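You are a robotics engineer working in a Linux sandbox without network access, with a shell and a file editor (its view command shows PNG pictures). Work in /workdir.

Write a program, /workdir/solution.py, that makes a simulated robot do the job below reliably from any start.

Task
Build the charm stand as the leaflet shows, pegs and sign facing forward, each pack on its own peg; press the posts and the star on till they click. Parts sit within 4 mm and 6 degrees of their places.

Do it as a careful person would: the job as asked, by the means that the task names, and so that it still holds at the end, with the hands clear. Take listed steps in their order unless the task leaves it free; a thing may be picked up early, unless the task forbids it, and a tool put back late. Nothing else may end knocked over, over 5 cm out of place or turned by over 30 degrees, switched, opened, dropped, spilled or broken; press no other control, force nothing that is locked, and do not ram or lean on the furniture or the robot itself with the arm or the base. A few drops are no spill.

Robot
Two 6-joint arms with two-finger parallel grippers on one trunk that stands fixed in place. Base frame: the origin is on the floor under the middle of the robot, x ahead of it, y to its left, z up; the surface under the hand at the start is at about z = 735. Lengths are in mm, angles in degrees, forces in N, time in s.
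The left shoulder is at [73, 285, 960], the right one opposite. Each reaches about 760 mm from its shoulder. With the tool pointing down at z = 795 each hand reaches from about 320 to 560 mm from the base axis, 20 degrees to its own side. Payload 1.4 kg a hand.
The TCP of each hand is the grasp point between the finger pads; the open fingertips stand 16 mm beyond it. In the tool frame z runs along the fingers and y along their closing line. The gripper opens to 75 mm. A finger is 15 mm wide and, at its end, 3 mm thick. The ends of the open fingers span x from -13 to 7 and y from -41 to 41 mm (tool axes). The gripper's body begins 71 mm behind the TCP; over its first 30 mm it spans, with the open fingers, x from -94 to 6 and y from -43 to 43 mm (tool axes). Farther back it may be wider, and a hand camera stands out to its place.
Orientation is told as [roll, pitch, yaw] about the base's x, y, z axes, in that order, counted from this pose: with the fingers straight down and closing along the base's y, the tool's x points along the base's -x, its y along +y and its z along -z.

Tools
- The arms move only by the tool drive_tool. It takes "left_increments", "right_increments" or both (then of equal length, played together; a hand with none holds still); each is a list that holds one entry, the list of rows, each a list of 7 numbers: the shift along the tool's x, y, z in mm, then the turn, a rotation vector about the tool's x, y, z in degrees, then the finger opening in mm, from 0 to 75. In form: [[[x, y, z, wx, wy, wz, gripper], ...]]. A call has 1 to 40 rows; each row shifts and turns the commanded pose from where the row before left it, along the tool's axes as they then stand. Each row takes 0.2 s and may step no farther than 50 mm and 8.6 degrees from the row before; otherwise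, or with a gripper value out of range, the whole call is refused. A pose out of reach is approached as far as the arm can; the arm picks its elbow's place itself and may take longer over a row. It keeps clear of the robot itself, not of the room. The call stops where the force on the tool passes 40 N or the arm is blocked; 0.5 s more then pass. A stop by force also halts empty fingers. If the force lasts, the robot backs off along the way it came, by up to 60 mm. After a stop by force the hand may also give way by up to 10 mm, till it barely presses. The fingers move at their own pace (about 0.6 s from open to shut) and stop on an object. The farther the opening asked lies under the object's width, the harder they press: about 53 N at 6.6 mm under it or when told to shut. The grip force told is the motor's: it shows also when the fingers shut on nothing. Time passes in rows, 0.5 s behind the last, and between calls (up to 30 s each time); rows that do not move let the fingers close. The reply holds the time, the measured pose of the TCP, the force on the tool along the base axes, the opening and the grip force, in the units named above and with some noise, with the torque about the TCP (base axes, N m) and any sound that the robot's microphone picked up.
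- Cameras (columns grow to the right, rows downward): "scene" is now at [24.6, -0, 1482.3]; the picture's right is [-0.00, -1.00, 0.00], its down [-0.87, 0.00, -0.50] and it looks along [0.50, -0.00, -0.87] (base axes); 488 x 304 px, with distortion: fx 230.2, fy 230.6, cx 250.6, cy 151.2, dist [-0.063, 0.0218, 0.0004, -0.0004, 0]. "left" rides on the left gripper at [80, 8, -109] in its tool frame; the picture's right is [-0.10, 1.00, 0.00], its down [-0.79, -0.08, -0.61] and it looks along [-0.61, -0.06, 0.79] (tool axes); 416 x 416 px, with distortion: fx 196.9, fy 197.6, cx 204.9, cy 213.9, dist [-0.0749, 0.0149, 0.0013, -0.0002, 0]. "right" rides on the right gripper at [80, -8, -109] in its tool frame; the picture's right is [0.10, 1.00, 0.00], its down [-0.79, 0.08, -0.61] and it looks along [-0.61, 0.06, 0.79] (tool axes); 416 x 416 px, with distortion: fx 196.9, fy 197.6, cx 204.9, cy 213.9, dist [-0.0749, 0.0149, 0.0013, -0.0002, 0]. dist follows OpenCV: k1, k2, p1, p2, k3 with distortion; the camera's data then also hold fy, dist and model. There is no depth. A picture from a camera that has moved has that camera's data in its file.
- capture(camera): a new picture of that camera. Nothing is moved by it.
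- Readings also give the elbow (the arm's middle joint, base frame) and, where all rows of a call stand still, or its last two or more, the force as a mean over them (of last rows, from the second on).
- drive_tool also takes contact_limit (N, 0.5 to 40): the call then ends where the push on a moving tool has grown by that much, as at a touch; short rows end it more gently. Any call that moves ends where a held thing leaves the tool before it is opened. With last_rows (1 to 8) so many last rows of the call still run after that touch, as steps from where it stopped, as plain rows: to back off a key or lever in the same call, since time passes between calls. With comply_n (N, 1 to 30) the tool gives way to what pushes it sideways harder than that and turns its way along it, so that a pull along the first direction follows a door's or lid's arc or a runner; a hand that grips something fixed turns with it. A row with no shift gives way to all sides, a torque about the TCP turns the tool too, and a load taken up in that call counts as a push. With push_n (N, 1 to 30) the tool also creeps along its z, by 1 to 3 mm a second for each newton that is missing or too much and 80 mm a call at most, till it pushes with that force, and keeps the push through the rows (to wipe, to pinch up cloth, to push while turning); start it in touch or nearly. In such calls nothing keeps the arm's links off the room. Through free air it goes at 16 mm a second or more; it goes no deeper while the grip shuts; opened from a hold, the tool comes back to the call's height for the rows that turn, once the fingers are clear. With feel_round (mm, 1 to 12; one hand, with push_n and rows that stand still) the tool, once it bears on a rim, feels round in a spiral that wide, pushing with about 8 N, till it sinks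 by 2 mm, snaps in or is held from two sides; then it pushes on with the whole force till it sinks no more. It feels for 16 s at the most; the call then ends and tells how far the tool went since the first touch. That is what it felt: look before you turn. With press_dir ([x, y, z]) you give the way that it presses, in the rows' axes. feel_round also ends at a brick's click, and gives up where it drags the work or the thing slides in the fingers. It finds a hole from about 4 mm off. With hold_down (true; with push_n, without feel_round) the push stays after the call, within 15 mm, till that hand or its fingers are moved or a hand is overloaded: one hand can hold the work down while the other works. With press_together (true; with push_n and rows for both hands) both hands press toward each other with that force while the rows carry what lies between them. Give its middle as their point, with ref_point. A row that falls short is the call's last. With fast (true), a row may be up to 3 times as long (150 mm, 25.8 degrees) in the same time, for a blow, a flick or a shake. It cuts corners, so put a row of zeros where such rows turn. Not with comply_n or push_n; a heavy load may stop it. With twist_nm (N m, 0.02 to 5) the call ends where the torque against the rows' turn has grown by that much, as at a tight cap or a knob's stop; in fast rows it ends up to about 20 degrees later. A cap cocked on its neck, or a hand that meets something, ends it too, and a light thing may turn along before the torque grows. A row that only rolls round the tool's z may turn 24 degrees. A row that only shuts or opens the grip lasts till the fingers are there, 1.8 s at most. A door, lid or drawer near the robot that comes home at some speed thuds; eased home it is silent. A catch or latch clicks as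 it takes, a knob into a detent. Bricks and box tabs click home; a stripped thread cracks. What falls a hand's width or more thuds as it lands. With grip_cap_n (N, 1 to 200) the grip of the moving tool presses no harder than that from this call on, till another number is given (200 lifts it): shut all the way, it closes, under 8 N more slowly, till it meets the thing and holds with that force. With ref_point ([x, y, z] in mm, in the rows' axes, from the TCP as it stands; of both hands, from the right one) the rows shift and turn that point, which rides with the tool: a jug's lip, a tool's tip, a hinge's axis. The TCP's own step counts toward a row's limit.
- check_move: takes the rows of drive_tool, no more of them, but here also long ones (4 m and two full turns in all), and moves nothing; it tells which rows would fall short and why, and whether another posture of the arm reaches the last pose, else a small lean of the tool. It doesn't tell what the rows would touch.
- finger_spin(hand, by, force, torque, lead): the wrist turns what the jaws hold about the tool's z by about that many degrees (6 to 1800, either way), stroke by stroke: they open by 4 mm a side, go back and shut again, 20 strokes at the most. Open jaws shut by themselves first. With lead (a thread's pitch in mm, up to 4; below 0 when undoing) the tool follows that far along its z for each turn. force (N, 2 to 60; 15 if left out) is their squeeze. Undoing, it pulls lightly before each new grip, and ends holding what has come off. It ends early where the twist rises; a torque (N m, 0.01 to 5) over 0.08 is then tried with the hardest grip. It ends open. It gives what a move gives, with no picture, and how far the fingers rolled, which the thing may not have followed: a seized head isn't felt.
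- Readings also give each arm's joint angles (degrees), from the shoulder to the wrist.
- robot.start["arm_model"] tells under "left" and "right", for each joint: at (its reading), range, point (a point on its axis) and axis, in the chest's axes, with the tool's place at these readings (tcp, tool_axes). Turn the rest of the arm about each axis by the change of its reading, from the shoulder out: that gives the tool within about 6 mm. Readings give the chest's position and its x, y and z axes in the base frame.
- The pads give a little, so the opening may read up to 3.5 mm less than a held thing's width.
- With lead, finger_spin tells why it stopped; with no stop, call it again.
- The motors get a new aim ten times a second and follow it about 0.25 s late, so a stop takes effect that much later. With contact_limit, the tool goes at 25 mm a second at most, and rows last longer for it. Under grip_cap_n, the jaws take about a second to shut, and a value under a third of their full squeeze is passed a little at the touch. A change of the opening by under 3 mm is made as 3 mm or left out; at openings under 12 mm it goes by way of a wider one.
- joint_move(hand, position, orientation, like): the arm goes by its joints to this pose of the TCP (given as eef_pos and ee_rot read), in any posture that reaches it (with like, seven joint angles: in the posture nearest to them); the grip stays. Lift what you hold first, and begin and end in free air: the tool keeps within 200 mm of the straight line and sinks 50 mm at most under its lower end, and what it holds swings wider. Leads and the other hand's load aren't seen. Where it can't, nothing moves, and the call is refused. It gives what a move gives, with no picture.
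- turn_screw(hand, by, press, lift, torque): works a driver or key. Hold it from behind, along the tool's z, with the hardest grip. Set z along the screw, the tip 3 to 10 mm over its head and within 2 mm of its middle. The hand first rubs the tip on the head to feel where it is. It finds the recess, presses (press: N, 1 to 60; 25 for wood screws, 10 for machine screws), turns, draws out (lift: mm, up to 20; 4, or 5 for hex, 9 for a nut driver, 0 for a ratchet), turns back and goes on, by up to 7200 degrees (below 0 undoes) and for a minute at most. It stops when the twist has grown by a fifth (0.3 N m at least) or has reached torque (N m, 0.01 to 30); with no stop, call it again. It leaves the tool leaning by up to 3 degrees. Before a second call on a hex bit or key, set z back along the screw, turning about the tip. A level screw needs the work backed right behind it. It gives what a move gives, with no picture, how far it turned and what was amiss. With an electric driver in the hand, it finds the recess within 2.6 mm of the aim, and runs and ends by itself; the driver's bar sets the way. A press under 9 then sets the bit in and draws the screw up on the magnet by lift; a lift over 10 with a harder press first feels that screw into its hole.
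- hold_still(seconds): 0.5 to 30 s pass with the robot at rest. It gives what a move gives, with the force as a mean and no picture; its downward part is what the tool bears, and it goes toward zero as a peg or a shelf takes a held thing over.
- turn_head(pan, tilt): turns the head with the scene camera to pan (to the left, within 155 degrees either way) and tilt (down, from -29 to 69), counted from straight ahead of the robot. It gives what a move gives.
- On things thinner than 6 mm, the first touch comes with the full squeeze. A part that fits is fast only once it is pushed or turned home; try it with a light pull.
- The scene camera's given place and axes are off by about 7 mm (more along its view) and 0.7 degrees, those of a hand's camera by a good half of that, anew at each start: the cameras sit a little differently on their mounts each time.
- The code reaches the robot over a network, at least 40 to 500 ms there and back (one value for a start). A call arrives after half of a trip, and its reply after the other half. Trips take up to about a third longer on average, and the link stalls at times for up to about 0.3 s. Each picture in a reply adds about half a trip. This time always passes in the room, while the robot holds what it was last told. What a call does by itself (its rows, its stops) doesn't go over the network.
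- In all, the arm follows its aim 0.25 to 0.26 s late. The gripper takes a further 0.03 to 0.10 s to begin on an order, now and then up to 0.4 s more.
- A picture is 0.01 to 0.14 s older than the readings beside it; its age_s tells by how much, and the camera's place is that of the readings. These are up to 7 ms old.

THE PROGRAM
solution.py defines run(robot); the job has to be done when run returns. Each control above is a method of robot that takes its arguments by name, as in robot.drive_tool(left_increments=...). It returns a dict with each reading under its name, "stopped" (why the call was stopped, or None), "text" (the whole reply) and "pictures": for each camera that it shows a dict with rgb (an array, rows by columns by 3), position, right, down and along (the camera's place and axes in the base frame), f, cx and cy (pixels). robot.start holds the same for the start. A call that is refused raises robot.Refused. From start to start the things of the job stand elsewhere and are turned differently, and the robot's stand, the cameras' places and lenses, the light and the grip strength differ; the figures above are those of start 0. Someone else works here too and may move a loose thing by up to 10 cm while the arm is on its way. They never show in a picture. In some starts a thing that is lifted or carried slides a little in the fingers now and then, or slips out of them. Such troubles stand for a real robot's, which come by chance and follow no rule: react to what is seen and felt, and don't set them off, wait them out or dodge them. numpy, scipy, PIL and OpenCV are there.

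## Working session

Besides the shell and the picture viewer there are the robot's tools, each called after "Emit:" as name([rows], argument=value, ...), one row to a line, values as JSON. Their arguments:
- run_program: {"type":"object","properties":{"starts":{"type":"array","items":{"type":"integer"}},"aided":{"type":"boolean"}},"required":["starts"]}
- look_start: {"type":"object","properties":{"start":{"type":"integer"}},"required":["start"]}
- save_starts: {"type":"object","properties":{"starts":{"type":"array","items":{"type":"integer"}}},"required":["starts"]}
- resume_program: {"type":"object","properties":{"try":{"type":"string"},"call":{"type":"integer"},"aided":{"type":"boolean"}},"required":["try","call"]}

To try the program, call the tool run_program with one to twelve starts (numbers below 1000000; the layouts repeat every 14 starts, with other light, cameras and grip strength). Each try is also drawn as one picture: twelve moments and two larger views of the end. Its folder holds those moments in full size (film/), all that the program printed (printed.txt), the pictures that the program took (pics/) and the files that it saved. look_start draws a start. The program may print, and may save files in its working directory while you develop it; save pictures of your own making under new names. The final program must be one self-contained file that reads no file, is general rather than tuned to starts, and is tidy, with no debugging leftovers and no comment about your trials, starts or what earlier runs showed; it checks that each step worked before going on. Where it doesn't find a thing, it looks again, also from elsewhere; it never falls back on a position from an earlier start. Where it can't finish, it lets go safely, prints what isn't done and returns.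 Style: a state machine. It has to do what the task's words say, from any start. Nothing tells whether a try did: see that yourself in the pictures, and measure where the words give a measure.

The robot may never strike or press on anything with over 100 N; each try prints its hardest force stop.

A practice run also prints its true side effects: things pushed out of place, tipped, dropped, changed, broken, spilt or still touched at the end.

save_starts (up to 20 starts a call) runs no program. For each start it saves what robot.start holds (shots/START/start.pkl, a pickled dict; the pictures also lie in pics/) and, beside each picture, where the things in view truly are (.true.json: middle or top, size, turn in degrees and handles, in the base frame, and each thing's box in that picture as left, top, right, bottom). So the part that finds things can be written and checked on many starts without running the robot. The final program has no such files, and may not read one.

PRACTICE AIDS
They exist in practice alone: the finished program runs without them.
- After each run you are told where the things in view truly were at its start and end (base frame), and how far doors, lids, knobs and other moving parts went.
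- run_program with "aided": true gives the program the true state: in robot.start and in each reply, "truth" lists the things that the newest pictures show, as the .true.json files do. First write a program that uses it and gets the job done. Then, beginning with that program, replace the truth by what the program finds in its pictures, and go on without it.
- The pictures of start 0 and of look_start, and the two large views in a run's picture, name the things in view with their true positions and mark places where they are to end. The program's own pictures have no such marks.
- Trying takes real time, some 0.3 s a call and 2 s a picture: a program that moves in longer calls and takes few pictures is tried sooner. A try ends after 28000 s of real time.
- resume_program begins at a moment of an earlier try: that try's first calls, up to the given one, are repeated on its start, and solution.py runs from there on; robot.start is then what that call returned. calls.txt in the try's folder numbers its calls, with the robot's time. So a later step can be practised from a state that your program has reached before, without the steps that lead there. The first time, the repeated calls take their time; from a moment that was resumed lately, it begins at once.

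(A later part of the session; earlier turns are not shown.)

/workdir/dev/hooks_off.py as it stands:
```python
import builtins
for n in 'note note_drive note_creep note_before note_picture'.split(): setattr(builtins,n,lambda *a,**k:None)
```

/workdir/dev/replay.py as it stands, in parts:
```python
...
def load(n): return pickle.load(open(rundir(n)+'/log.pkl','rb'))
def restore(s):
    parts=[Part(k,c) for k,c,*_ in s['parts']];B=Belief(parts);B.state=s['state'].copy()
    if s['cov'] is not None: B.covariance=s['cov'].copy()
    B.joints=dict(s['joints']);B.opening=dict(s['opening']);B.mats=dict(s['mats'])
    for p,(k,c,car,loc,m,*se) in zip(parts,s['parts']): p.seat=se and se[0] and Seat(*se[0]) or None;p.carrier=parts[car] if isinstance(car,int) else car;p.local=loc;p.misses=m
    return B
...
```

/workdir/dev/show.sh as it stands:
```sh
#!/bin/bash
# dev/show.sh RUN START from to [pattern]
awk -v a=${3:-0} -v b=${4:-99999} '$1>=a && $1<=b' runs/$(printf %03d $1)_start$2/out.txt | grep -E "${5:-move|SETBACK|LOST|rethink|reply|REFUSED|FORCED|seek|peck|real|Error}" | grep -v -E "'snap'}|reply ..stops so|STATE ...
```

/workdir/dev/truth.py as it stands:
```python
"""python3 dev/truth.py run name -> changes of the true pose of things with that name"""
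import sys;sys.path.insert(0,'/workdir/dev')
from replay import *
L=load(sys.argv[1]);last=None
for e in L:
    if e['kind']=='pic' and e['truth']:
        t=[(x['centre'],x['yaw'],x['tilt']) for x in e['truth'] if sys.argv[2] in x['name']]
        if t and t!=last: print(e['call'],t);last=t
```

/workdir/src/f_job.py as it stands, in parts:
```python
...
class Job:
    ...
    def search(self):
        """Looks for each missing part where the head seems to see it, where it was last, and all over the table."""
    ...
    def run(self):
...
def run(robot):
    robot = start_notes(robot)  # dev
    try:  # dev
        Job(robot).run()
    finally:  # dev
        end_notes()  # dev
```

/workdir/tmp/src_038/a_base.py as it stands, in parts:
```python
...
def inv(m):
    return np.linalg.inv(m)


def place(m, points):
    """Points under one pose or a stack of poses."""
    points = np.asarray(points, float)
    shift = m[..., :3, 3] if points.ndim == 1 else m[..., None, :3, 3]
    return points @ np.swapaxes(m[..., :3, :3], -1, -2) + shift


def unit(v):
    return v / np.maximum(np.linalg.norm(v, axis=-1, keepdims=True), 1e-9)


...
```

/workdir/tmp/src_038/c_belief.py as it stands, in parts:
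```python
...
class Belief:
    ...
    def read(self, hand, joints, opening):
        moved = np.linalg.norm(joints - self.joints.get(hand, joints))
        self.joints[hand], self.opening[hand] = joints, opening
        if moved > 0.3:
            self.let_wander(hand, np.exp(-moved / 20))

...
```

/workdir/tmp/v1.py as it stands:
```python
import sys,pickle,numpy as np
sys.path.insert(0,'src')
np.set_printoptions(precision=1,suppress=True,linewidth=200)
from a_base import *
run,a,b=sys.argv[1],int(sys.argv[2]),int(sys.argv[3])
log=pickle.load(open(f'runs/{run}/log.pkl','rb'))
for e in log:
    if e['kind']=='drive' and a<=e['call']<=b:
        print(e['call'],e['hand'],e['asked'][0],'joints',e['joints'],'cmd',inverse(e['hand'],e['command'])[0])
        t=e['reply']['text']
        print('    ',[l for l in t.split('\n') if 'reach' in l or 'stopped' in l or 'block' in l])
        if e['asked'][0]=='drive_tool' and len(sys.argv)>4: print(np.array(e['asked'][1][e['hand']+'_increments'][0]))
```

```bash
cd /workdir && W=190 dev/show.sh 38 158 520 640 "move|SETB|LOST|inspect|rethink|closed|run |pic|STATE" | cut -c1-200 | tail -70; python3 dev/truth.py 38:158 sign | tail -30
```

```text
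592 pic L foot:98/100/26
592 inspect sign ([608.1 234.2 744.3] [1 0 -0]) 1.00 (0.98 1.00 1.00)
594 pic L foot:93/99/67
594 inspect sign ([608.3 234.4 744 ] [1 0 -0]) 2.00 (0.98 1.00 1.00) (0.95 1.00 1.00)
594 STATE plan
594 LOST sign
594 STATE choose
595 pic scene *foot:74/100/80 blue:73/23/76!
595 STATE search
597 pic scene *foot:74/100/80 blue:73/21/76!
599 pic L foot:97/100/26
599 inspect sign ([608.3 234.1 744.5] [-1 -0 -0]) 1.00 (0.98 1.00 1.00)
601 pic L foot:94/99/67
601 inspect sign ([600.5 235.6 744.8] [-1 0 0]) 2.00 (0.98 1.00 1.00) (0.96 1.00 1.00)
601 STATE plan
601 move sign None <L w5.4 at[570 241 755] p52 y-9 c5.0> <L w5.4 at[568 295 788] p-37 y100 c5.0>
601 STATE reach
603 pic L *foot:84/99/93 *sign:96/99/97
605 pic L *foot:89/50/1 *sign:98/94/100
605 STATE grasp
605 run 49.62 [2.4 -0.9 2 ] [0 -1.4 0.6] -0.80
606 run 10.21 [-0.4 0 -0.4] [-0 0.2 -0.2] 1.20
607 run 0.99 [-1.1 0.4 -0.9] [-0 0.3 -0.3] 1.90
608 closed 0.00
608 LOST sign
608 SETBACK the fingers missed the sign
608 STATE recover
610 STATE choose
611 pic scene *foot:74/100/80 blue:72/23/76!
611 STATE search
613 pic scene *foot:74/100/80 blue:73/22/76!
615 pic L foot:89/50/7
615 inspect sign ([644.9 230.1 744.9] [-1 -0 0]) 1.00 (0.99 1.00 1.00)
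617 pic L foot:91/100/36
617 inspect sign ([645.4 231.4 743.9] [1 0 -0]) 2.00 (0.99 1.00 1.00) (0.98 1.00 1.00)
617 STATE plan
617 LOST sign
617 STATE choose
618 pic scene *foot:74/100/80 blue:73/22/76! star:47/29/60!
618 STATE search
620 pic scene *foot:73/100/80 blue:73/22/76!
622 pic L foot:88/50/6
622 inspect sign ([645.3 230.1 745 ] [1 -0 0]) 1.00 (0.99 1.00 1.00)
624 pic L foot:94/100/37
624 inspect sign ([644.9 231.1 744.3] [1 0 -0]) 2.00 (0.99 1.00 1.00) (0.98 1.00 1.00)
624 STATE plan
624 LOST sign
624 STATE choose
625 pic scene *foot:74/100/80 blue:73/21/76!
625 STATE search
627 pic scene *foot:74/100/80 blue:73/21/76! star:47/31/60!
629 pic L foot:89/50/6
629 inspect sign ([644.5 230.8 745.1] [-1 0 -0]) 1.00 (0.99 1.00 1.00)
631 pic L foot:95/100/38
631 inspect sign ([644.4 231.3 744.7] [-1 -0 -0]) 2.00 (0.99 1.00 1.00) (0.98 1.00 1.00)
631 STATE plan
631 LOST sign
631 STATE choose
632 pic scene *foot:74/100/80 blue:73/21/76!
632 STATE search
634 pic scene *foot:73/100/80 blue:73/22/76!
636 pic L foot:88/50/6
636 inspect sign ([644.7 230.5 745.1] [-1 0 -0]) 1.00 (0.99 1.00 1.00)
638 pic L foot:95/100/38
638 inspect sign ([644.8 231.3 744.4] [1 0 -0]) 2.00 (0.99 1.00 1.00) (0.98 1.00 1.00)
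638 STATE plan
638 LOST sign
638 STATE choose
639 pic scene *foot:74/100/80 blue:73/22/76!
639 STATE search
6 [([595.0, 239.0, 757.0], -93.0, 0)]
570 [([555.0, 236.0, 745.0], -98.0, 90)]
588 [([590.0, 232.0, 745.0], -100.0, 90)]
611 [([627.0, 229.0, 745.0], -101.0, 90)]
```

View /workdir/runs/038_start158/film.png

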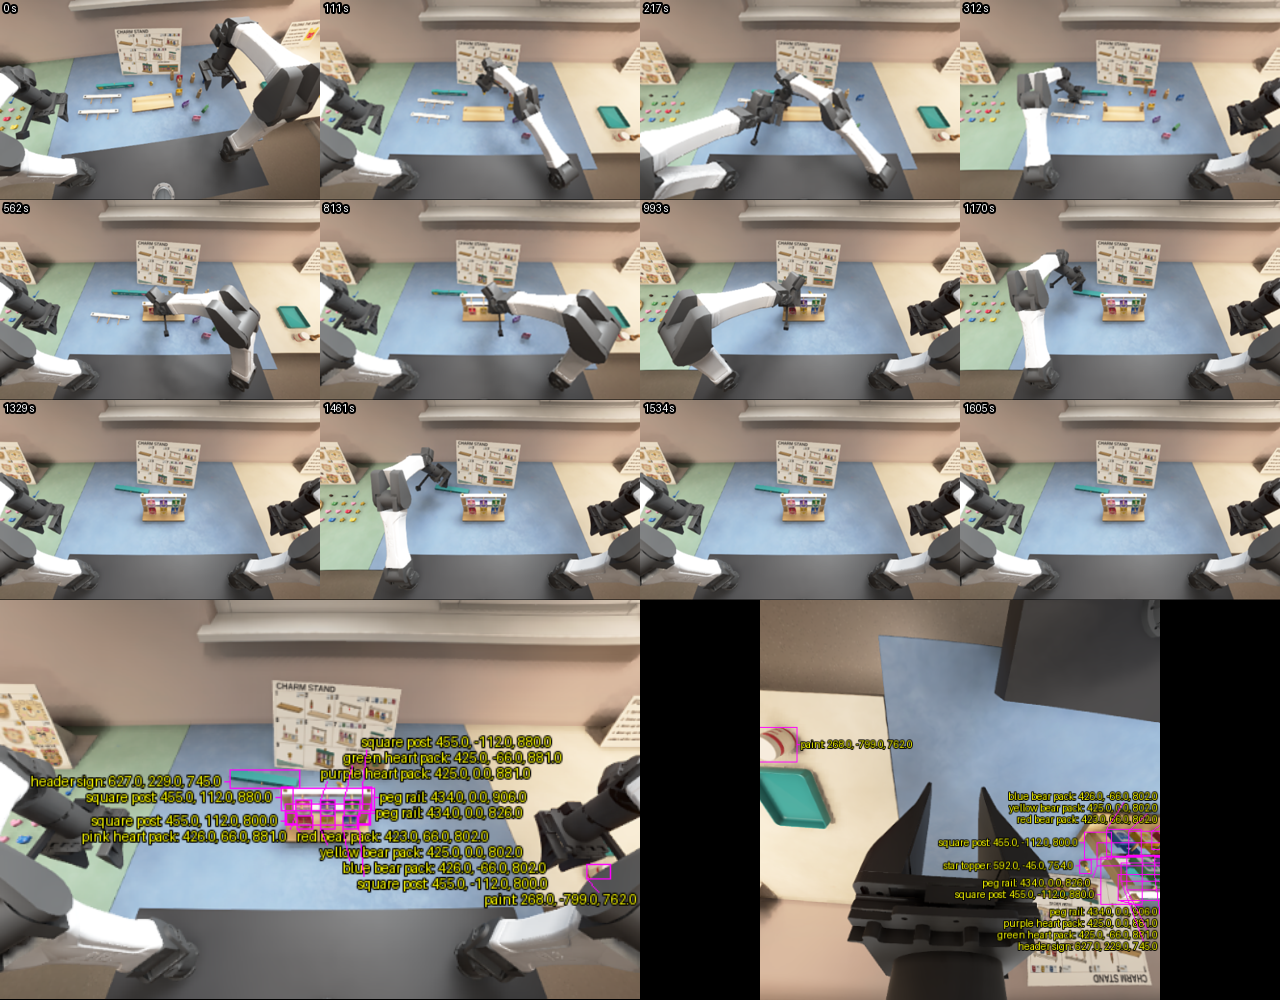

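```bash
cd /workdir && W=190 dev/show.sh 38 158 550 592 "move|SETB|LOST|inspect|rethink|closed|run |pic|STATE" | cut -c1-200 | tail -70; grep -n "SIGN_TOP\b" src/a_base.py | head; grep -n "def sign_body\|'sign'" src/a_base.py src/c_belief.py src/b_vision.py
```

```text
550 pic L *foot:87/99/56 *pink:90/99/69
550 run 8.57 [0.2 -0.2 -2.4] [0 0.8 -1.8] 0.60
552 run 1.13 [-0 -0.8 0.6] [-0.2 0.6 -1.9] 0.40
554 run -0.79 [0 1.3 -0.6] [0.2 0.9 -1.8] -0.70
554 STATE let_go
556 STATE check
557 pic L *foot:87/98/68 *pink:85/99/99
557 STATE choose
558 pic scene *foot:77/100/42 blue:71/21/76! star:47/29/60!
558 STATE plan
558 move sign sign1@0 <L w5.4 at[599 238 788] p52 y26 c3.1> <L w5.4 at[459 -2 966] p52 y30 c4.7>
558 STATE reach
561 pic L *sign:97/80/48
563 pic L *sign:98/85/80
563 STATE grasp
563 run 46.14 [1.3 0.8 0 ] [0.2 -0.1 0 ] 0.90
564 run 6.92 [0.7 -0.2 0 ] [0.2 -0.4 -0.1] 1.60
565 run 0.21 [0.5 -0.8 0 ] [0.1 -0.5 -0.2] 1.30
566 closed 4.50
567 STATE carry
568 SETBACK the L arm was stopped: stopped in row 6 (L hand): the held thing L the tool; 
568 STATE recover
568 LOST sign
569 STATE choose
570 pic scene *foot:74/100/79 blue:71/20/76!
570 STATE search
572 pic scene *foot:74/100/80 blue:72/22/76! star:46/32/60!
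574 pic L foot:97/100/31
574 inspect sign ([565.3 238.5 745.1] [1 -0 0]) 1.00 (0.98 1.00 1.00)
576 pic L foot:95/99/65
576 inspect sign ([565.1 238.9 744.8] [1 -0 0]) 2.00 (0.98 1.00 1.00) (0.96 1.00 1.00)
576 STATE plan
576 move sign None <L w5.4 at[536 243 756] p44 y-7 c5.0> <L w5.4 at[568 266 787] p-45 y99 c5.0>
576 STATE reach
579 pic L *foot:87/99/36 *sign:96/100/97
581 pic L *foot:90/100/13 *sign:98/94/100
581 STATE grasp
581 run 50.61 [2.4 0.3 1.5] [-0.2 -1.1 0.6] -0.80
582 run 10.80 [-1 1.2 -0.8] [0.2 0.3 -0.1] 1.00
584 run 0.01 [-0 0.1 -0 ] [0.2 0.3 -0.2] 1.10
585 closed 0.00
585 LOST sign
585 SETBACK the fingers missed the sign
585 STATE recover
587 STATE choose
588 pic scene *foot:74/100/79 blue:72/22/76! star:47/30/60!
588 STATE search
590 pic scene *foot:74/100/80 blue:74/20/76! star:47/30/60!
592 pic L foot:98/100/26
592 inspect sign ([608.1 234.2 744.3] [1 0 -0]) 1.00 (0.98 1.00 1.00)
276:POST_SHOULDER, POST_TOP, RAIL_TOP, SIGN_TOP = 66.0, 94.0, 14.0, 36.0
304:    body = Body().prism(rectangle(20, 250), 0, SIGN_TOP).prism(circle(2.7), SIGN_TOP, 43.7, rounded=True)
src/a_base.py:303:def sign_body():
src/a_base.py:334:BODIES = {'foot': foot_body(), 'post': post_body(), 'rail': rail_body(), 'sign': sign_body(),
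src/a_base.py:336:TOPPLES = {'post': [90 * Y], 'pack': [90 * Y, 90 * X], 'rail': [90 * Y], 'sign': [90 * Y, -90 * Y],
```

```bash
cd /workdir && python3 dev/replay.py 38:158 "[563,574,576,579,581,592]" 1 3 2>&1 | tail -5; sed -n 276,372p src/a_base.py
```

```text
POST_SHOULDER, POST_TOP, RAIL_TOP, SIGN_TOP = 66.0, 94.0, 14.0, 36.0
PEG_APART, PEG_HEIGHT, PEG_TIP, PEG_RADIUS = 66.0, 7.0, -53.0, 2.9
HOLE_TOP = 61.2


def foot_body():
    body = Body().prism(rectangle(98.7, 259), 0, 17.3).colour((-35, 0, 35), np.linspace(-115, 115, 7), [12])
    for side in (-1, 1):
        body.prism(rectangle(10, 10, STUD_BACK, side * STUD_APART), 17.3, 30.8)
    return body.done()


def post_body():
    body = Body().prism(rectangle(21.8, 21.8), 0, 65.8).prism(rectangle(10, 10), 65.8, 92.5)
    return body.colour((-5, 5), (-5, 5), (8, 24, 42, 58)).colour([0], [0], (74, 86)).done()


def rail_body():
    body = Body().prism(rectangle(22, 250), 0, RAIL_TOP).colour((-3, 3), np.linspace(-94, 94, 9), [10])
    for side in (-1, 1):
        body.outline(rectangle(11.4, 11.4, 0, side * STUD_APART), pose(RAIL_TOP * Z))
        body.outline(rectangle(11.4, 11.4, 0, side * STUD_APART), pose(turn=180 * X))
    for y in (-PEG_APART, 0, PEG_APART):
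        body.prism(circle(PEG_RADIUS), 11, -PEG_TIP, pose((0, y, PEG_HEIGHT)) @ FRONT, rounded=True, based=False)
    return body.done()


def sign_body():
    body = Body().prism(rectangle(20, 250), 0, SIGN_TOP).prism(circle(2.7), SIGN_TOP, 43.7, rounded=True)
    return body.colour([0], np.linspace(-115, 115, 9), (6, 31)).done()


def pack_body():
    tab = [(-20, 42), (20, 42), (20, 61), (15, 66), (-15, 66), (-20, 61)]
    hole = [(-5.7, 48), (5.7, 48), (8.7, 52.5), (0, HOLE_TOP), (-8.7, 52.5)]
    body = Body().prism(rectangle(18, 40), 0, 42).prism(tab, -1.3, 1.3, FRONT)
    for face in (np.eye(4), pose(turn=180 * Z)):
        body.outline(rectangle(34, 34, 0, 21.2), face @ pose(-9 * X) @ FRONT)
        body.outline(hole, face @ pose(-1.3 * X) @ FRONT)
    return body.colour([0], (-14, 14), (46, 53, 60)).colour((-5, 5), (-12, 0, 12), [41]).colour([0], [0], [21]).done()


def star_body():
    angles = np.pi / 2 + np.arange(10) * np.pi / 5
    star = np.c_[np.cos(angles), np.sin(angles)] * np.tile([17, 9.2], 5)[:, None] + (0, 21.5)
    points = [(tip - 5, tip - 1, tip, tip + 1) for tip in range(0, 10, 2)]
    body = Body().prism(circle(10), 0, 11.7, rounded=True).prism(star, -4, 4, FRONT, cuts=points)
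    return body.colour([0], (-6, 0, 6), (5, 16, 24)).colour([0], [0], [31]).done()


def leaflet_body():
    sheet = pose(turn=27 * Y) @ FRONT
    body = Body().outline(rectangle(420, 297, 0, 148.5), sheet)
    body.block([(0, 0), (193, 0), (135, 264.6)], -210, 210, frame(X, Z, -Y))
    body.spots = list(place(sheet, [(u, v, 0) for u in np.linspace(-195, 195, 7) for v in np.linspace(15, 280, 6)]))
    return body.done()


BODIES = {'foot': foot_body(), 'post': post_body(), 'rail': rail_body(), 'sign': sign_body(),
          'pack': pack_body(), 'star': star_body(), 'leaflet': leaflet_body()}
TOPPLES = {'post': [90 * Y], 'pack': [90 * Y, 90 * X], 'rail': [90 * Y], 'sign': [90 * Y, -90 * Y],
           'star': [103 * Y, 77 * X, 90 * Y]}
PLATFORM = Body().block(rectangle(120, 880, 108), TABLE, 852).done()
# What the robot keeps each hand out of, going by its readings.
TRUNKS = {hand: Body().block(rectangle(136, 896, 108), TABLE, 860)
          .block(circle(70) + (60, 300 * side), 860, 1080).done() for hand, side in SIDES.items()}

CAMERA_MOUNTS = {'left': pose((80.4, 7.8, -109.3), (-28.45, -31.39, 91.76)),
                 'right': pose((80.3, -7.8, -109.6), (-30.56, -27.74, 81.1))}
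FINGER_OUTLINES = [[(6.4, 2.6, 16.0), (6.6, 7.4, -12.3), (6.8, 23.7, -51.8)],
                   [(-3.8, -0.05, 16.1), (-17.2, -0.2, 0.4), (-62.3, 3.1, -48.0)]]
FINGER_SECTIONS = [(16, -3.8, 2.6), (-12.3, -29, 7.4), (-52, -66, 24), (-71, -90, 28)]
GRIPPERS = {}


def gripper_body(hand, opening):
    """Fingers, housing, wrist and camera in the tool's frame."""
    key = hand, round(opening)
    if key not in GRIPPERS:
        body = Body()
        for side in (-1, 1):
            def outward(points):
                return (np.array(points, float) + key[1] / 2 * Y) * (1, side, 1)

            sections = [outward([(6.5, 0, z), (6.5, thick, z), (back, thick, z), (back, 0, z)])
                        for z, back, thick in FINGER_SECTIONS]
            for low, high in zip(sections, sections[1:]):
                body.loft(low, high)
            for outline in map(outward, FINGER_OUTLINES):
                for a, b in zip(outline, outline[1:]):
                    body.edge(a + 0.1 * (b - a), b - 0.1 * (b - a), X, -X)
        body.block(rectangle(101, 88, -44), -103, -69)
        body.block(circle(36, 8) - (44, 0), -225, -103)
        body.block(rectangle(26, 26), -24, -0.5, CAMERA_MOUNTS[hand])
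        body.block(rectangle(100, 20, 35, 4 * SIDES[hand]), -130, -110)
        GRIPPERS[key] = body.done()
    return GRIPPERS[key]
```

View /workdir/tmp/a.png

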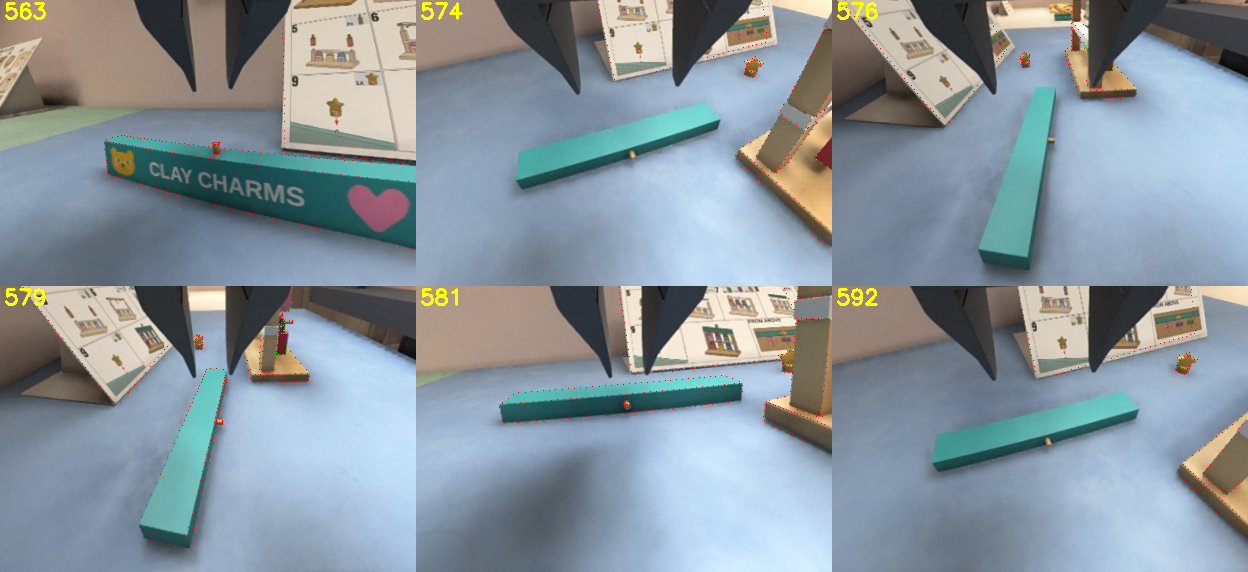

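```bash
cd /workdir && cat dev/calib.py | head -30; python3 dev/calib.py 38:158 555 612 2>&1 | tail -30 | cut -c1-220; python3 tmp/v1.py 038_start158 563 569 2>&1 | cut -c1-220; python3 tmp/v1.py 038_start158 581 588 2>&1 | cut -c1-220
```

```text
"""dev/calib.py RUN:START from to : arm parameters and errors of the belief against the truth"""
import sys;sys.path[:0]=['/workdir/dev','/workdir/tmp']
from replay import *
import vis0
np.set_printoptions(precision=1,suppress=True,linewidth=220,sign=' ')
a,b=int(sys.argv[2]),int(sys.argv[3]);cam=sys.argv[4] if len(sys.argv)>4 else None
for e in load(sys.argv[1]):
    if e['kind']!='pic' or not a<=e['call']<=b or cam and e['camera']!=cam: continue
    B=restore({**e['after'],'cov':e['before']['cov']});h=e['camera']
    tr=e['truth'];tr=tr['things'] if isinstance(tr,dict) else tr
    T=vis0.truth_objs(tr) if tr else []
    errs=[]
    for p,f in zip(B.parts,e['fits']):
        if p.local is None or not f or p.kind=='leaflet': continue
        c=[np.array(B.where(p)[:3,3]-M[:3,3]) for k,M,n in T if k==p.kind and (k!='pack' or p.colour in n)]
        if c: errs.append((min(c,key=np.linalg.norm),f[0]))
    E=np.array([x[0] for x in errs]) if errs else np.zeros((1,3))
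    s='' if h=='scene' else 'off%s flex%s base%s mount%s'%(B[h,'offset'],B[h,'flex'][[3,4]],np.r_[B[h,'base'][:3],B[h,'base'][3:5]/DEG],np.r_[B[h,'mount'][:3],B[h,'mount'][3:]/DEG])
    print(e['call'],h[0],'n%d e%.0f'%(len(errs),100*np.mean([x[1] for x in errs] or [0])),np.median(E,0).round(),s.replace('  ',' '))
557 l n14 e88 [ 10.   2.   0.] off[-0.  0.1 -0.1 -4.  1.2 0.3] flex[-0.1 1. ] base[-8. -0.8 0.6 -0.1 -0.8] mount[ 2. -2.1 -8.1 -0.1 -0.3 -0.3]
558 s n10 e66 [ 11.   1.   0.] 
561 l n1 e98 [ 10.   3.   0.] off[-0.  0.1 0. -4.  1.1 0.3] flex[-0.2 1. ] base[-7.8 -0.7 0.6 -0.1 -0.8] mount[ 1.9 -2. -8.2 -0.1 -0.3 -0.3]
563 l n1 e98 [ 10.   3.   0.] off[-0.  0.1 0. -4.  1.2 0.3] flex[-0.2 1. ] base[-7.8 -0.7 0.7 -0.1 -0.8] mount[ 1.9 -2. -8.2 -0.1 -0.3 -0.3]
570 s n13 e69 [ 11.   2.   1.] 
572 s n12 e68 [ 11.   2.   1.] 
574 l n6 e92 [ 11.   2.   1.] off[-0.  0.1 0. -4.  1.2 0.3] flex[-0.2 1.1] base[-7.8 -0.7 0.9 -0. -0.8] mount[ 1.9 -2.2 -8.1 -0.1 -0.2 -0.3]
576 l n6 e84 [ 12.   2.   0.] off[-0.  0.1 -0. -4.  1.2 0.3] flex[-0.2 1.1] base[-7.9 -0.8 0.7 -0. -0.8] mount[ 1.9 -2.1 -8.1 -0.1 -0.3 -0.3]
579 l n7 e84 [ 11.   2.   1.] off[-0.1 0.1 -0. -4.  1.2 0.3] flex[-0.2 1.1] base[-8.1 -0.8 0.7 -0. -0.8] mount[ 1.9 -2.1 -8.1 -0.1 -0.3 -0.3]
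581 l n7 e91 [ 11.   2.   1.] off[-0.1 0.1 -0. -4.  1.2 0.3] flex[-0.2 1. ] base[-8.1 -0.8 0.7 -0. -0.8] mount[ 1.9 -2.1 -8.2 -0.1 -0.3 -0.3]
588 s n14 e67 [ 11.   2.   1.] 
590 s n13 e66 [ 10.   2.   1.] 
592 l n3 e93 [ 11.   2.   0.] off[-0.1 0.1 -0. -4.  1.2 0.3] flex[-0.2 1. ] base[-8.1 -0.9 0.9 -0. -0.8] mount[ 2. -2.2 -8.1 -0.1 -0.3 -0.3]
594 l n9 e83 [ 11.   2.   1.] off[-0.1 0.1 -0.1 -4.  1.2 0.3] flex[-0.2 0.9] base[-8.2 -0.9 0.7 -0. -0.8] mount[ 2. -2.1 -8.2 -0.1 -0.3 -0.3]
595 s n14 e67 [ 11.   2.   1.] 
597 s n13 e67 [ 10.   2.   1.] 
599 l n3 e94 [ 11.   2.   0.] off[-0.1 0.1 -0.1 -4.  1.2 0.3] flex[-0.2 1. ] base[-8.3 -1.  0.8 -0. -0.8] mount[ 2. -2.2 -8.1 -0.1 -0.3 -0.3]
601 l n9 e83 [ 11.   2.   1.] off[-0.1 0.1 -0.1 -4.  1.2 0.3] flex[-0.2 0.9] base[-8.3 -1.  0.8 -0. -0.8] mount[ 2. -2.2 -8.1 -0.1 -0.3 -0.3]
603 l n11 e84 [ 12.   2.   1.] off[-0.1 0.1 -0.1 -4.  1.2 0.3] flex[-0.2 0.9] base[-8.3 -1.  0.8 -0. -0.8] mount[ 2. -2.3 -8.1 -0.1 -0.3 -0.3]
605 l n3 e91 [ 12.   2.   0.] off[-0.1 0.1 -0. -4.  1.2 0.3] flex[-0.2 0.9] base[-8.4 -1.  0.8 -0. -0.8] mount[ 2. -2.2 -8.1 -0.1 -0.3 -0.3]
611 s n14 e67 [ 11.   2.   1.] 
564 left drive_tool joints [ 13.5  47.8  93.9  -2.  119.8  27.5] cmd [ 13.4  48.1  93.9  -2.8 120.3  27. ]
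     []
565 left joint_move joints [ 13.4  48.8  93.8  -2.8 119.9  27.5] cmd [ 13.4  49.1  93.8  -3.8 120.3  27. ]
     []
566 left drive_tool joints [ 13.5  48.9  93.8  -3.1 119.9  27.4] cmd [ 13.4  49.1  93.8  -3.8 120.3  27. ]
     []
567 left drive_tool joints [ 13.5  45.7  93.    0.8 119.9  27.3] cmd [ 13.4  45.2  93.    0.9 120.3  27. ]
     []
568 left drive_tool joints [ 13.4  33.7  73.5  32.  119.9  27.3] cmd [ 34.5  41.9  49.   66.8 131.9  54.1]
     ['stopped in row 6 (left hand): the held thing left the tool; the commanded pose is now the measured one']
569 left drive_tool joints [ 13.4  33.7  73.5  32.1 119.9  27.3] cmd [ 13.4  33.7  73.5  32.  119.9  27.3]
     []
582 left drive_tool joints [  6.8  39.6 115.8 -16.2  88.3  -0.6] cmd [  6.8  39.9 115.5 -16.9  88.8  -0.4]
     []
583 left drive_tool joints [  6.6  40.2 115.7 -16.8  88.3  -0.6] cmd [  6.6  40.5 115.5 -17.4  88.6  -0.5]
     []
584 left joint_move joints [  6.7  41.9 114.4 -17.1  88.3  -0.6] cmd [  6.6  42.3 114.3 -18.   88.7  -0.5]
     []
585 left drive_tool joints [  6.6  42.  114.2 -17.1  88.4  -0.6] cmd [  6.6  42.3 114.3 -18.   88.7  -0.5]
     []
586 left drive_tool joints [  6.6  42.  114.2 -17.2  88.3  -0.6] cmd [  6.6  42.3 114.3 -18.   88.7  -0.5]
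     []
587 left drive_tool joints [  6.7  31.4 120.8 -12.5  88.3  -0.9] cmd [  6.7  31.  120.7 -11.6  88.2  -1.3]
     []
```

```bash
cd /workdir && cat dev/truth.py; cat tmp/u1.py | head -40; grep -h "closed" runs/03[5678]_start*/out.txt | awk '{print $NF}' | awk '$1<6.5' | sort -n | uniq -c | head -30
```

```text
"""python3 dev/truth.py run name -> changes of the true pose of things with that name"""
import sys;sys.path.insert(0,'/workdir/dev')
from replay import *
L=load(sys.argv[1]);last=None
for e in L:
    if e['kind']=='pic' and e['truth']:
        t=[(x['centre'],x['yaw'],x['tilt']) for x in e['truth'] if sys.argv[2] in x['name']]
        if t and t!=last: print(e['call'],t);last=t
import sys,time;sys.path.insert(0,'/workdir/tmp');sys.path.insert(0,'/workdir/dev')
from replay import *
def job_from(run,call):
    L={e['call']:e for e in load(run) if e['kind']=='pic'}
    e=L[call];B=restore(e['after'] if e['after']['cov'] is not None else {**e['after'],'cov':e['before']['cov']})
    J=Job.__new__(Job);J.belief=B;J.parts=B.parts;J.foot=B.foot;J.planner=Planner(B);J.within_reach=set();J.moves=0;J.setbacks=0
    return J
if __name__=='__main__':
    J=job_from('22:17',488);B=J.belief
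    p=[p for p in B.parts if p.colour=='pink'][0];p.fallen=True
    print(B.where(p))
    t=time.time();spot=J.spot_of(p);print(spot.way)
    for a in J.planner.accesses(p,[spot],8): print(a.hand,a.grip.width,a.cost,(a.at@a.grip.tool)[:3,2],(a.at@a.grip.tool)[:3,3])
    print(J.relay(p,J.step()),time.time()-t)
      6 0.00
      1 2.00
      1 2.20
      1 4.40
      4 4.50
      5 4.60
      6 4.70
     11 4.80
      1 4.90
```

```bash
cd /workdir && cat > tmp/w1.py <<'E'
import glob,re,sys
for f in sorted(glob.glob('runs/03[2-9]_start*/out.txt')+glob.glob('runs/04*_start*/out.txt')):
    L=open(f).read().split('\n');mv=None;run=None
    for i,l in enumerate(L):
        if ' move ' in l: mv=l
        if '   run' in l: run=l
        if ' closed' in l and mv and 'sign' in mv and 'w5' in mv:
            after=' | '.join(x[10:70] for x in L[i+1:i+14] if 'SETBACK' in x or 'rethink sign' in x)
            m=re.search(r'<(\w+) w5\S* .*?at\[(.*?)\] pitch(\S+) yaw(\S+)',mv)
            print(f[5:17],l.split()[0],l.split()[-1],m and m.groups(),'seat' if '@' in mv else 'relay',re.sub(r'\s+',' ',run.split('run')[1]),after[:70])
E
python3 tmp/w1.py | cut -c1-230
```

```text
032_start84/ 585 4.60 ('left', '620. 159. 788.', '52', '-8') seat  -0.54 [ 0.3 -0.7 0.4] [ 0.1 0.1 -0.1] 1.00 
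032_start88/ 702 4.80 ('left', '596. 240. 788.', '52', '27') seat  0.83 [-0. 0.3 0. ] [-0.3 -0.2 -0.1] 0.50 
033_start91/ 643 4.60 ('left', '662. 300. 788.', '52', '6') seat  0.17 [0.6 0. 0.5] [-0.4 0. -0.1] 1.00 
033_start97/ 619 4.80 ('left', '646. 336. 789.', '37', '12') seat  0.38 [-0.4 0.7 -0.1] [-0.2 0.4 -0.1] 1.00 
035_start103 616 4.60 ('left', '639. 216. 788.', '52', '-2') seat  0.16 [-1. 0.6 -0.9] [ 0.1 0.4 -0.2] 1.20 
035_start106 489 4.60 ('left', '628. 202. 789.', '45', '-4') seat  0.74 [ 1. -0.5 0.7] [-0.2 -0.1 -0.4] 0.30 
035_start107 474 4.60 ('left', '610. 276. 788.', '52', '25') seat  -0.25 [ 0.7 -0.2 0.4] [ 0.3 0.2 -1.2] 1.20 
035_start108 578 4.90 ('left', '587. 117. 788.', '52', '-3') seat  -0.13 [ 0.8 -0.7 0.7] [-0.1 0.3 -0.6] 0.50 
035_start111 630 4.60 ('left', '643. 333. 789.', '37', '11') seat  -0.09 [-0.5 0.2 -0.2] [-0. 0.2 -0.1] 0.50 
036_start112 558 4.70 ('left', '616. 162. 788.', '52', '-7') seat  -0.99 [ 0. -0.9 0.1] [ 0.1 -0.1 -0.2] 1.50 
036_start116 603 4.80 ('left', '585. 240. 788.', '52', '26') seat  -0.86 [ 0.8 -0.9 0. ] [-0.1 -0.5 -0.2] 1.10 
036_start119 637 4.80 ('left', '670. 295. 788.', '52', '5') seat  -0.18 [-0.3 -0.2 -0.2] [-0.1 0.2 -0.4] 0.10 
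036_start126 566 4.50 ('left', '616. 156. 788.', '52', '-8') seat  0.54 [-0.4 0. -0.4] [ 0.1 0. -0.5] 0.70 ETBACK the left arm was stopped: stopped in row 6 (left hand
036_start126 584 4.80 ('left', '626. 157. 787.', '45', '-38') seat  -0.10 [-0.4 0.1 -0.2] [ 0.6 -0. 0.2] 0.40 
036_start130 576 4.80 ('left', '598. 233. 788.', '52', '26') seat  -0.23 [ 0.9 -0.5 0. ] [-0.4 -0.3 -0.2] 1.30 
036_start133 636 4.60 ('left', '670. 295. 788.', '52', '5') seat  -0.15 [-1. 0.1 -0.8] [ 0.1 0.5 -0.2] 1.30 
037_start140 653 4.40 ('left', '613. 163. 788.', '52', '-8') seat  -0.39 [-0.4 0.8 -0.4] [-0.1 -0. -0.1] 1.70 
037_start144 676 4.70 ('left', '598. 235. 788.', '52', '26') seat  -1.14 [-0.5 -0.5 0. ] [ 0.1 -0.2 -0.2] 1.40 
037_start145 489 0.00 ('left', '640. 208. 788.', '52', '-2') seat  0.15 [-1.2 -0.5 -1. ] [ 0. 0.4 -0.6] 0.90 TBACK the fingers missed the sign
037_start145 506 4.80 ('left', '635. 213. 789.', '45', '-62') seat  0.88 [ 0. 0.9 -0.5] [0.1 0.5 0.6] 0.70 
037_start147 576 4.80 ('left', '662. 296. 788.', '52', '5') seat  0.01 [ 0.5 -0. 0.4] [-0.1 0.3 -0.1] 1.00 
037_start148 492 4.80 ('left', '630. 192. 789.', '44', '-5') seat  -0.32 [ 0.8 -0.5 0.5] [-0.4 -0.1 -0.2] 0.80 
037_start149 509 4.70 ('left', '625. 286. 788.', '52', '26') seat  0.06 [ 0.1 -0.5 -0.1] [-0.2 -0.2 -1.1] 0.70 
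037_start150 588 4.70 ('left', '583. 114. 788.', '52', '-3') seat  0.21 [ 0.2 -1. 0.2] [ 0.1 0.2 -0.6] 1.00 
037_start153 558 4.70 ('left', '656. 327. 789.', '37', '11') seat  -0.36 [-0.8 -0.3 -0.4] [ 0.1 0.2 -0. ] 0.00 
038_start154 631 4.50 ('left', '626. 159. 789.', '45', '-8') seat  0.57 [-0.3 0.1 -0.2] [ 0. 0.1 -0.2] 1.70 
038_start158 566 4.50 ('left', '599. 238. 788.', '52', '26') seat  0.21 [ 0.5 -0.8 0. ] [ 0.1 -0.5 -0.2] 1.30 ETBACK the left arm was stopped: stopped in row 6 (left hand
038_start158 585 0.00 ('left', '536. 243. 756.', '44', '-7') relay  0.01 [-0. 0.1 -0. ] [ 0.2 0.3 -0.2] 1.10 ETBACK the fingers missed the sign
038_start158 608 0.00 ('left', '570. 241. 755.', '52', '-9') relay  0.99 [-1.1 0.4 -0.9] [-0. 0.3 -0.3] 1.90 ETBACK the fingers missed the sign
038_start159 521 4.80 ('left', '630. 205. 788.', '52', '-2') seat  0.00 [ 0.5 -0.6 0.4] [-0.1 -0. -0.2] 0.70 
038_start161 637 4.70 ('left', '659. 291. 788.', '52', '6') seat  0.46 [ 0. -0.9 -0. ] [-0.1 0.1 -0.3] 0.40 
038_start162 573 0.00 ('left', '630. 211. 789.', '44', '-4') seat  0.63 [-0.4 -0.6 -0.2] [-0.2 -0.1 -0.3] 0.60 TBACK the fingers missed the sign
038_start162 593 4.80 ('left', '631. 216. 788.', '45', '-63') seat  -0.16 [-1.2 0.3 -0.5] [0.4 0.2 0.3] 0.60 
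038_start163 613 4.80 ('left', '610. 272. 788.', '52', '25') seat  0.20 [0.4 0.7 0.5] [-0.1 -0.1 -1.1] 1.30 
```

```bash
cd /workdir && for r in 37:145 38:162 36:126; do python3 dev/truth.py $r sign | head -5; done; python3 dev/calib.py 37:145 478 506 | cut -c1-200;  python3 dev/calib.py 38:162 563 593 | cut -c1-200; W=200 dev/show.sh 37 145 480 506 "pic|run |closed|move"
```

```text
6 [([644.0, 207.0, 757.0], -93.0, 0)]
492 [([633.0, 207.0, 757.0], -93.0, 0)]
509 [([569.0, 31.0, 934.0], -92.0, 3)]
511 [([504.0, -49.0, 966.0], -90.0, 1)]
519 [([505.0, -52.0, 952.0], -90.0, 0)]
6 [([634.0, 203.0, 757.0], -95.0, 0)]
576 [([632.0, 202.0, 757.0], -94.0, 0)]
596 [([579.0, 36.0, 946.0], -93.0, 3)]
598 [([503.0, -50.0, 959.0], -91.0, 2)]
612 [([506.0, -52.0, 953.0], -90.0, 1)]
6 [([626.0, 154.0, 757.0], -99.0, 0)]
570 [([634.0, 153.0, 757.0], -98.0, 0)]
587 [([530.0, -37.0, 939.0], -94.0, 3)]
589 [([450.0, -99.0, 960.0], -91.0, 2)]
596 [([456.0, -100.0, 954.0], -90.0, 0)]
479 l n1 e98 [ 4.  0. -0.] off[-0.1 0.6 -0.8 -2.9 0.4 -1. ] flex[-0.1 0.6] base[-12.3 -1.6 -1.9  0.1 -0.4] mount[-0.7 0.9 -0.7 0.1 0.  0. ]
481 l n1 e98 [ 4.  0. -0.] off[-0.1 0.6 -0.8 -2.9 0.3 -0.9] flex[-0.1 0.7] base[-12.2 -1.5 -1.7  0.1 -0.4] mount[-0.8 0.5 -0.6 0.1 0.  0. ]
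492 s n13 e72 [ 5. -1.  0.] 
494 s n12 e72 [ 5. -1.  1.] 
496 l n4 e93 [ 5. -1.  0.] off[-0.1 0.6 -0.8 -2.9 0.3 -0.9] flex[-0.1 0.7] base[-12.2 -1.5 -1.7  0.1 -0.4] mount[-0.7 0.6 -0.6 0.1 0.  0. ]
498 l n13 e76 [ 5. -0.  0.] off[-0.1 0.6 -0.7 -2.9 0.3 -0.9] flex[-0.1 0.6] base[-12.1 -1.3 -1.5  0.1 -0.4] mount[-0.8 0.5 -0.5 0.1 0.  0. ]
500 l n13 e76 [ 5. -0.  1.] off[-0.1 0.6 -0.7 -2.9 0.4 -0.9] flex[-0.1 0.6] base[-11.8 -1.2 -1.5  0.1 -0.4] mount[-0.8 0.5 -0.5 0.1 0.  0. ]
502 l n11 e83 [ 5. -0.  0.] off[-0.  0.6 -0.7 -3.  0.4 -0.9] flex[-0.  0.6] base[-11.9 -1.2 -0.3  0.1 -0.4] mount[-0.9 -0.5 0.  0.1 0.  0. ]
563 s n5 e82 [ 2.  7.  0.] 
567 l n1 e97 [ 2.  8. -0.] off[-0.6 0.3 -0.2 0.4 -0.8 -0.6] flex[-0.1 0.5] base[ 2.  4.8 -2.8 0.2 -0.9] mount[-4.7 1.1 -3.5 0.  0.3 0.3]
569 l n1 e98 [ 2.  8. -0.] off[-0.6 0.3 -0.2 0.4 -0.8 -0.5] flex[-0.1 0.6] base[ 2.1 4.9 -2.7 0.2 -0.9] mount[-4.8 1. -3.6 0.  0.3 0.4]
576 s n13 e72 [ 2.  7.  0.] 
578 s n12 e71 [ 2.  7.  1.] 
580 l n5 e87 [ 2.  7.  0.] off[-0.6 0.3 -0.2 0.5 -0.8 -0.5] flex[-0.1 0.5] base[ 2.1 4.9 -2.8 0.2 -0.9] mount[-4.7 1. -3.6 0.1 0.3 0.4]
582 l n8 e77 [ 2.  7.  0.] off[-0.6 0.3 -0.2 0.5 -0.8 -0.5] flex[-0.1 0.5] base[ 2.1 4.9 -2.8 0.2 -0.9] mount[-4.7 1. -3.6 0.  0.3 0.4]
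584 l n13 e74 [ 2.  7.  0.] off[-0.5 0.2 -0.2 0.5 -0.8 -0.5] flex[-0.1 0.5] base[ 2.3 4.9 -2.9 0.2 -0.9] mount[-4.7 1. -3.6 0.1 0.3 0.4]
586 l n11 e81 [ 2.  7.  1.] off[-0.5 0.2 -0.3 0.5 -0.8 -0.5] flex[-0.1 0.5] base[ 2.5 5.1 -2.9 0.2 -0.9] mount[-4.7 1. -3.6 0.1 0.3 0.4]
481 pic L *sign:98/89/100
481 run 54.02 [-0.4 3.1 -0.5] [-0.1 -0.5 0.9] 1.30
482 run 4.89 [2.2 -2.4 1.8] [-0.1 -0.3 -0.2] 0.40
484 run 1.51 [-2.2 0.1 -1.8] [0 0.4 -0.6] 0.80
486 run -0.21 [1.5 0.4 1.2] [-0 -0 -0.5] 0.60
488 run 0.15 [-1.2 -0.5 -1 ] [0 0.4 -0.6] 0.90
489 closed 0.00
492 pic scene *foot:77/99/83
494 pic scene *foot:77/99/84
496 pic L foot:95/50/21
498 pic L foot:96/99/65 blue:53/0/34!
498 move sign sign1@0 <L w5.4 at[635 213 789] p45 y-62 c3.3> <L w5.4 at[507 -46 967] p45 y-59 c5.3>
500 pic L *foot:86/100/80 *sign:96/78/100 blue:59/0/33!
502 pic L *foot:84/98/92 *sign:93/87/77
502 run 53.76 [2.7 0.6 0.5] [-0.7 -0.7 -0.6] 0.80
503 run 8.85 [-1.6 -1.1 0.2] [-0.2 0.3 0.4] -0.10
505 run 0.88 [0 0.9 -0.5] [0.1 0.5 0.6] 0.70
506 closed 4.80
```

```bash
cd /workdir && cat > tmp/w2.py <<'E'
import glob,re,sys
sys.path[:0]=['/workdir/dev','/workdir/tmp']
from replay import *
np.set_printoptions(precision=1,suppress=True,linewidth=200,sign=' ')
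for f in sorted(glob.glob('runs/03[5-9]_start*/out.txt')+glob.glob('runs/04*_start*/out.txt')):
    L=open(f).read().split('\n');mv=None;run=None;log=None
    for i,l in enumerate(L):
        if ' move ' in l: mv=l
        if '   run' in l: run=l
        if ' closed' in l and mv and 'sign' in mv and 'w5' in mv and float(l.split()[-1])>3:
            call=int(l.split()[0]);m=re.search(r'(\d+)_start(\d+)',f)
            log=log or load('%d:%s'%(int(m[1]),m[2]))
            out=[]
            for e in [e for e in log if e['kind']=='pic' and e['call']>call and e['camera']=='left'][:2]:
                B=restore({**e['after'],'cov':e['before']['cov']})
                p=[p for p in B.parts if p.kind=='sign'][0]
                if p.carrier!='left': break
                t=inv(p.local);c=place(t,np.array([6.5,0,16.]))-(0,0,36)
                h=unit(t[:3,2]*(1,1,0))
                out.append('beyond %.1f up %.1f pitch %.0f'%(c@h,c[2],np.degrees(np.arccos(-t[2,2]))))
            print(f[5:17],l.split()[-1],re.search(r'pitch(\S+)',mv)[1],out)
E
python3 tmp/w2.py 2>&1 | cut -c1-200
```

```text
035_start103 4.60 52 ['beyond 3.0 up 3.5 pitch 53', 'beyond 2.8 up 3.5 pitch 53']
035_start106 4.60 45 ['beyond -0.5 up 1.3 pitch 45', 'beyond -0.5 up 1.3 pitch 44']
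035_start107 4.60 52 ['beyond 0.7 up 1.4 pitch 53', 'beyond 0.6 up 1.3 pitch 52']
035_start108 4.90 52 ['beyond 1.1 up 1.1 pitch 53', 'beyond 1.1 up 1.1 pitch 53']
035_start111 4.60 37 ['beyond 0.6 up 1.7 pitch 37', 'beyond 0.7 up 1.5 pitch 37']
036_start112 4.70 52 ['beyond 2.1 up 0.6 pitch 53', 'beyond 2.2 up 0.6 pitch 53']
036_start116 4.80 52 ['beyond 1.6 up 1.6 pitch 52', 'beyond 1.4 up 1.6 pitch 52']
036_start119 4.80 52 ['beyond 2.4 up 2.2 pitch 53', 'beyond 2.6 up 2.1 pitch 53']
036_start126 4.50 52 []
036_start126 4.80 45 ['beyond 1.3 up 2.6 pitch 46', 'beyond 0.8 up 2.8 pitch 46']
036_start130 4.80 52 ['beyond 1.8 up 2.3 pitch 52', 'beyond 1.8 up 2.3 pitch 52']
036_start133 4.60 52 ['beyond 3.2 up 3.0 pitch 53', 'beyond 3.3 up 3.0 pitch 53']
037_start140 4.40 52 ['beyond 2.0 up 1.6 pitch 52', 'beyond 1.9 up 1.6 pitch 52']
037_start144 4.70 52 ['beyond 3.0 up 0.4 pitch 53', 'beyond 2.8 up 0.5 pitch 53']
037_start145 4.80 45 ['beyond 1.4 up 2.5 pitch 46', 'beyond 1.1 up 2.4 pitch 46']
037_start147 4.80 52 ['beyond 1.3 up 1.3 pitch 53', 'beyond 1.5 up 1.2 pitch 53']
037_start148 4.80 44 ['beyond 0.6 up 0.9 pitch 45', 'beyond 0.4 up 0.9 pitch 45']
037_start149 4.70 52 ['beyond 1.5 up 1.5 pitch 52', 'beyond 1.5 up 1.2 pitch 52']
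037_start150 4.70 52 ['beyond 1.1 up 1.7 pitch 53', 'beyond 1.0 up 1.7 pitch 53']
037_start153 4.70 37 ['beyond 1.2 up 1.8 pitch 38', 'beyond 1.1 up 1.9 pitch 38']
038_start154 4.50 45 ['beyond 1.0 up 2.5 pitch 45', 'beyond 0.9 up 2.4 pitch 45']
038_start158 4.50 52 []
038_start159 4.80 52 ['beyond 1.4 up 0.9 pitch 52', 'beyond 1.4 up 1.1 pitch 52']
038_start161 4.70 52 ['beyond 1.9 up 1.9 pitch 52', 'beyond 1.8 up 1.8 pitch 52']
038_start162 4.80 45 ['beyond 2.2 up 2.4 pitch 46', 'beyond 1.8 up 2.5 pitch 46']
038_start163 4.80 52 ['beyond 0.9 up 1.0 pitch 53', 'beyond 0.9 up 0.8 pitch 53']
```

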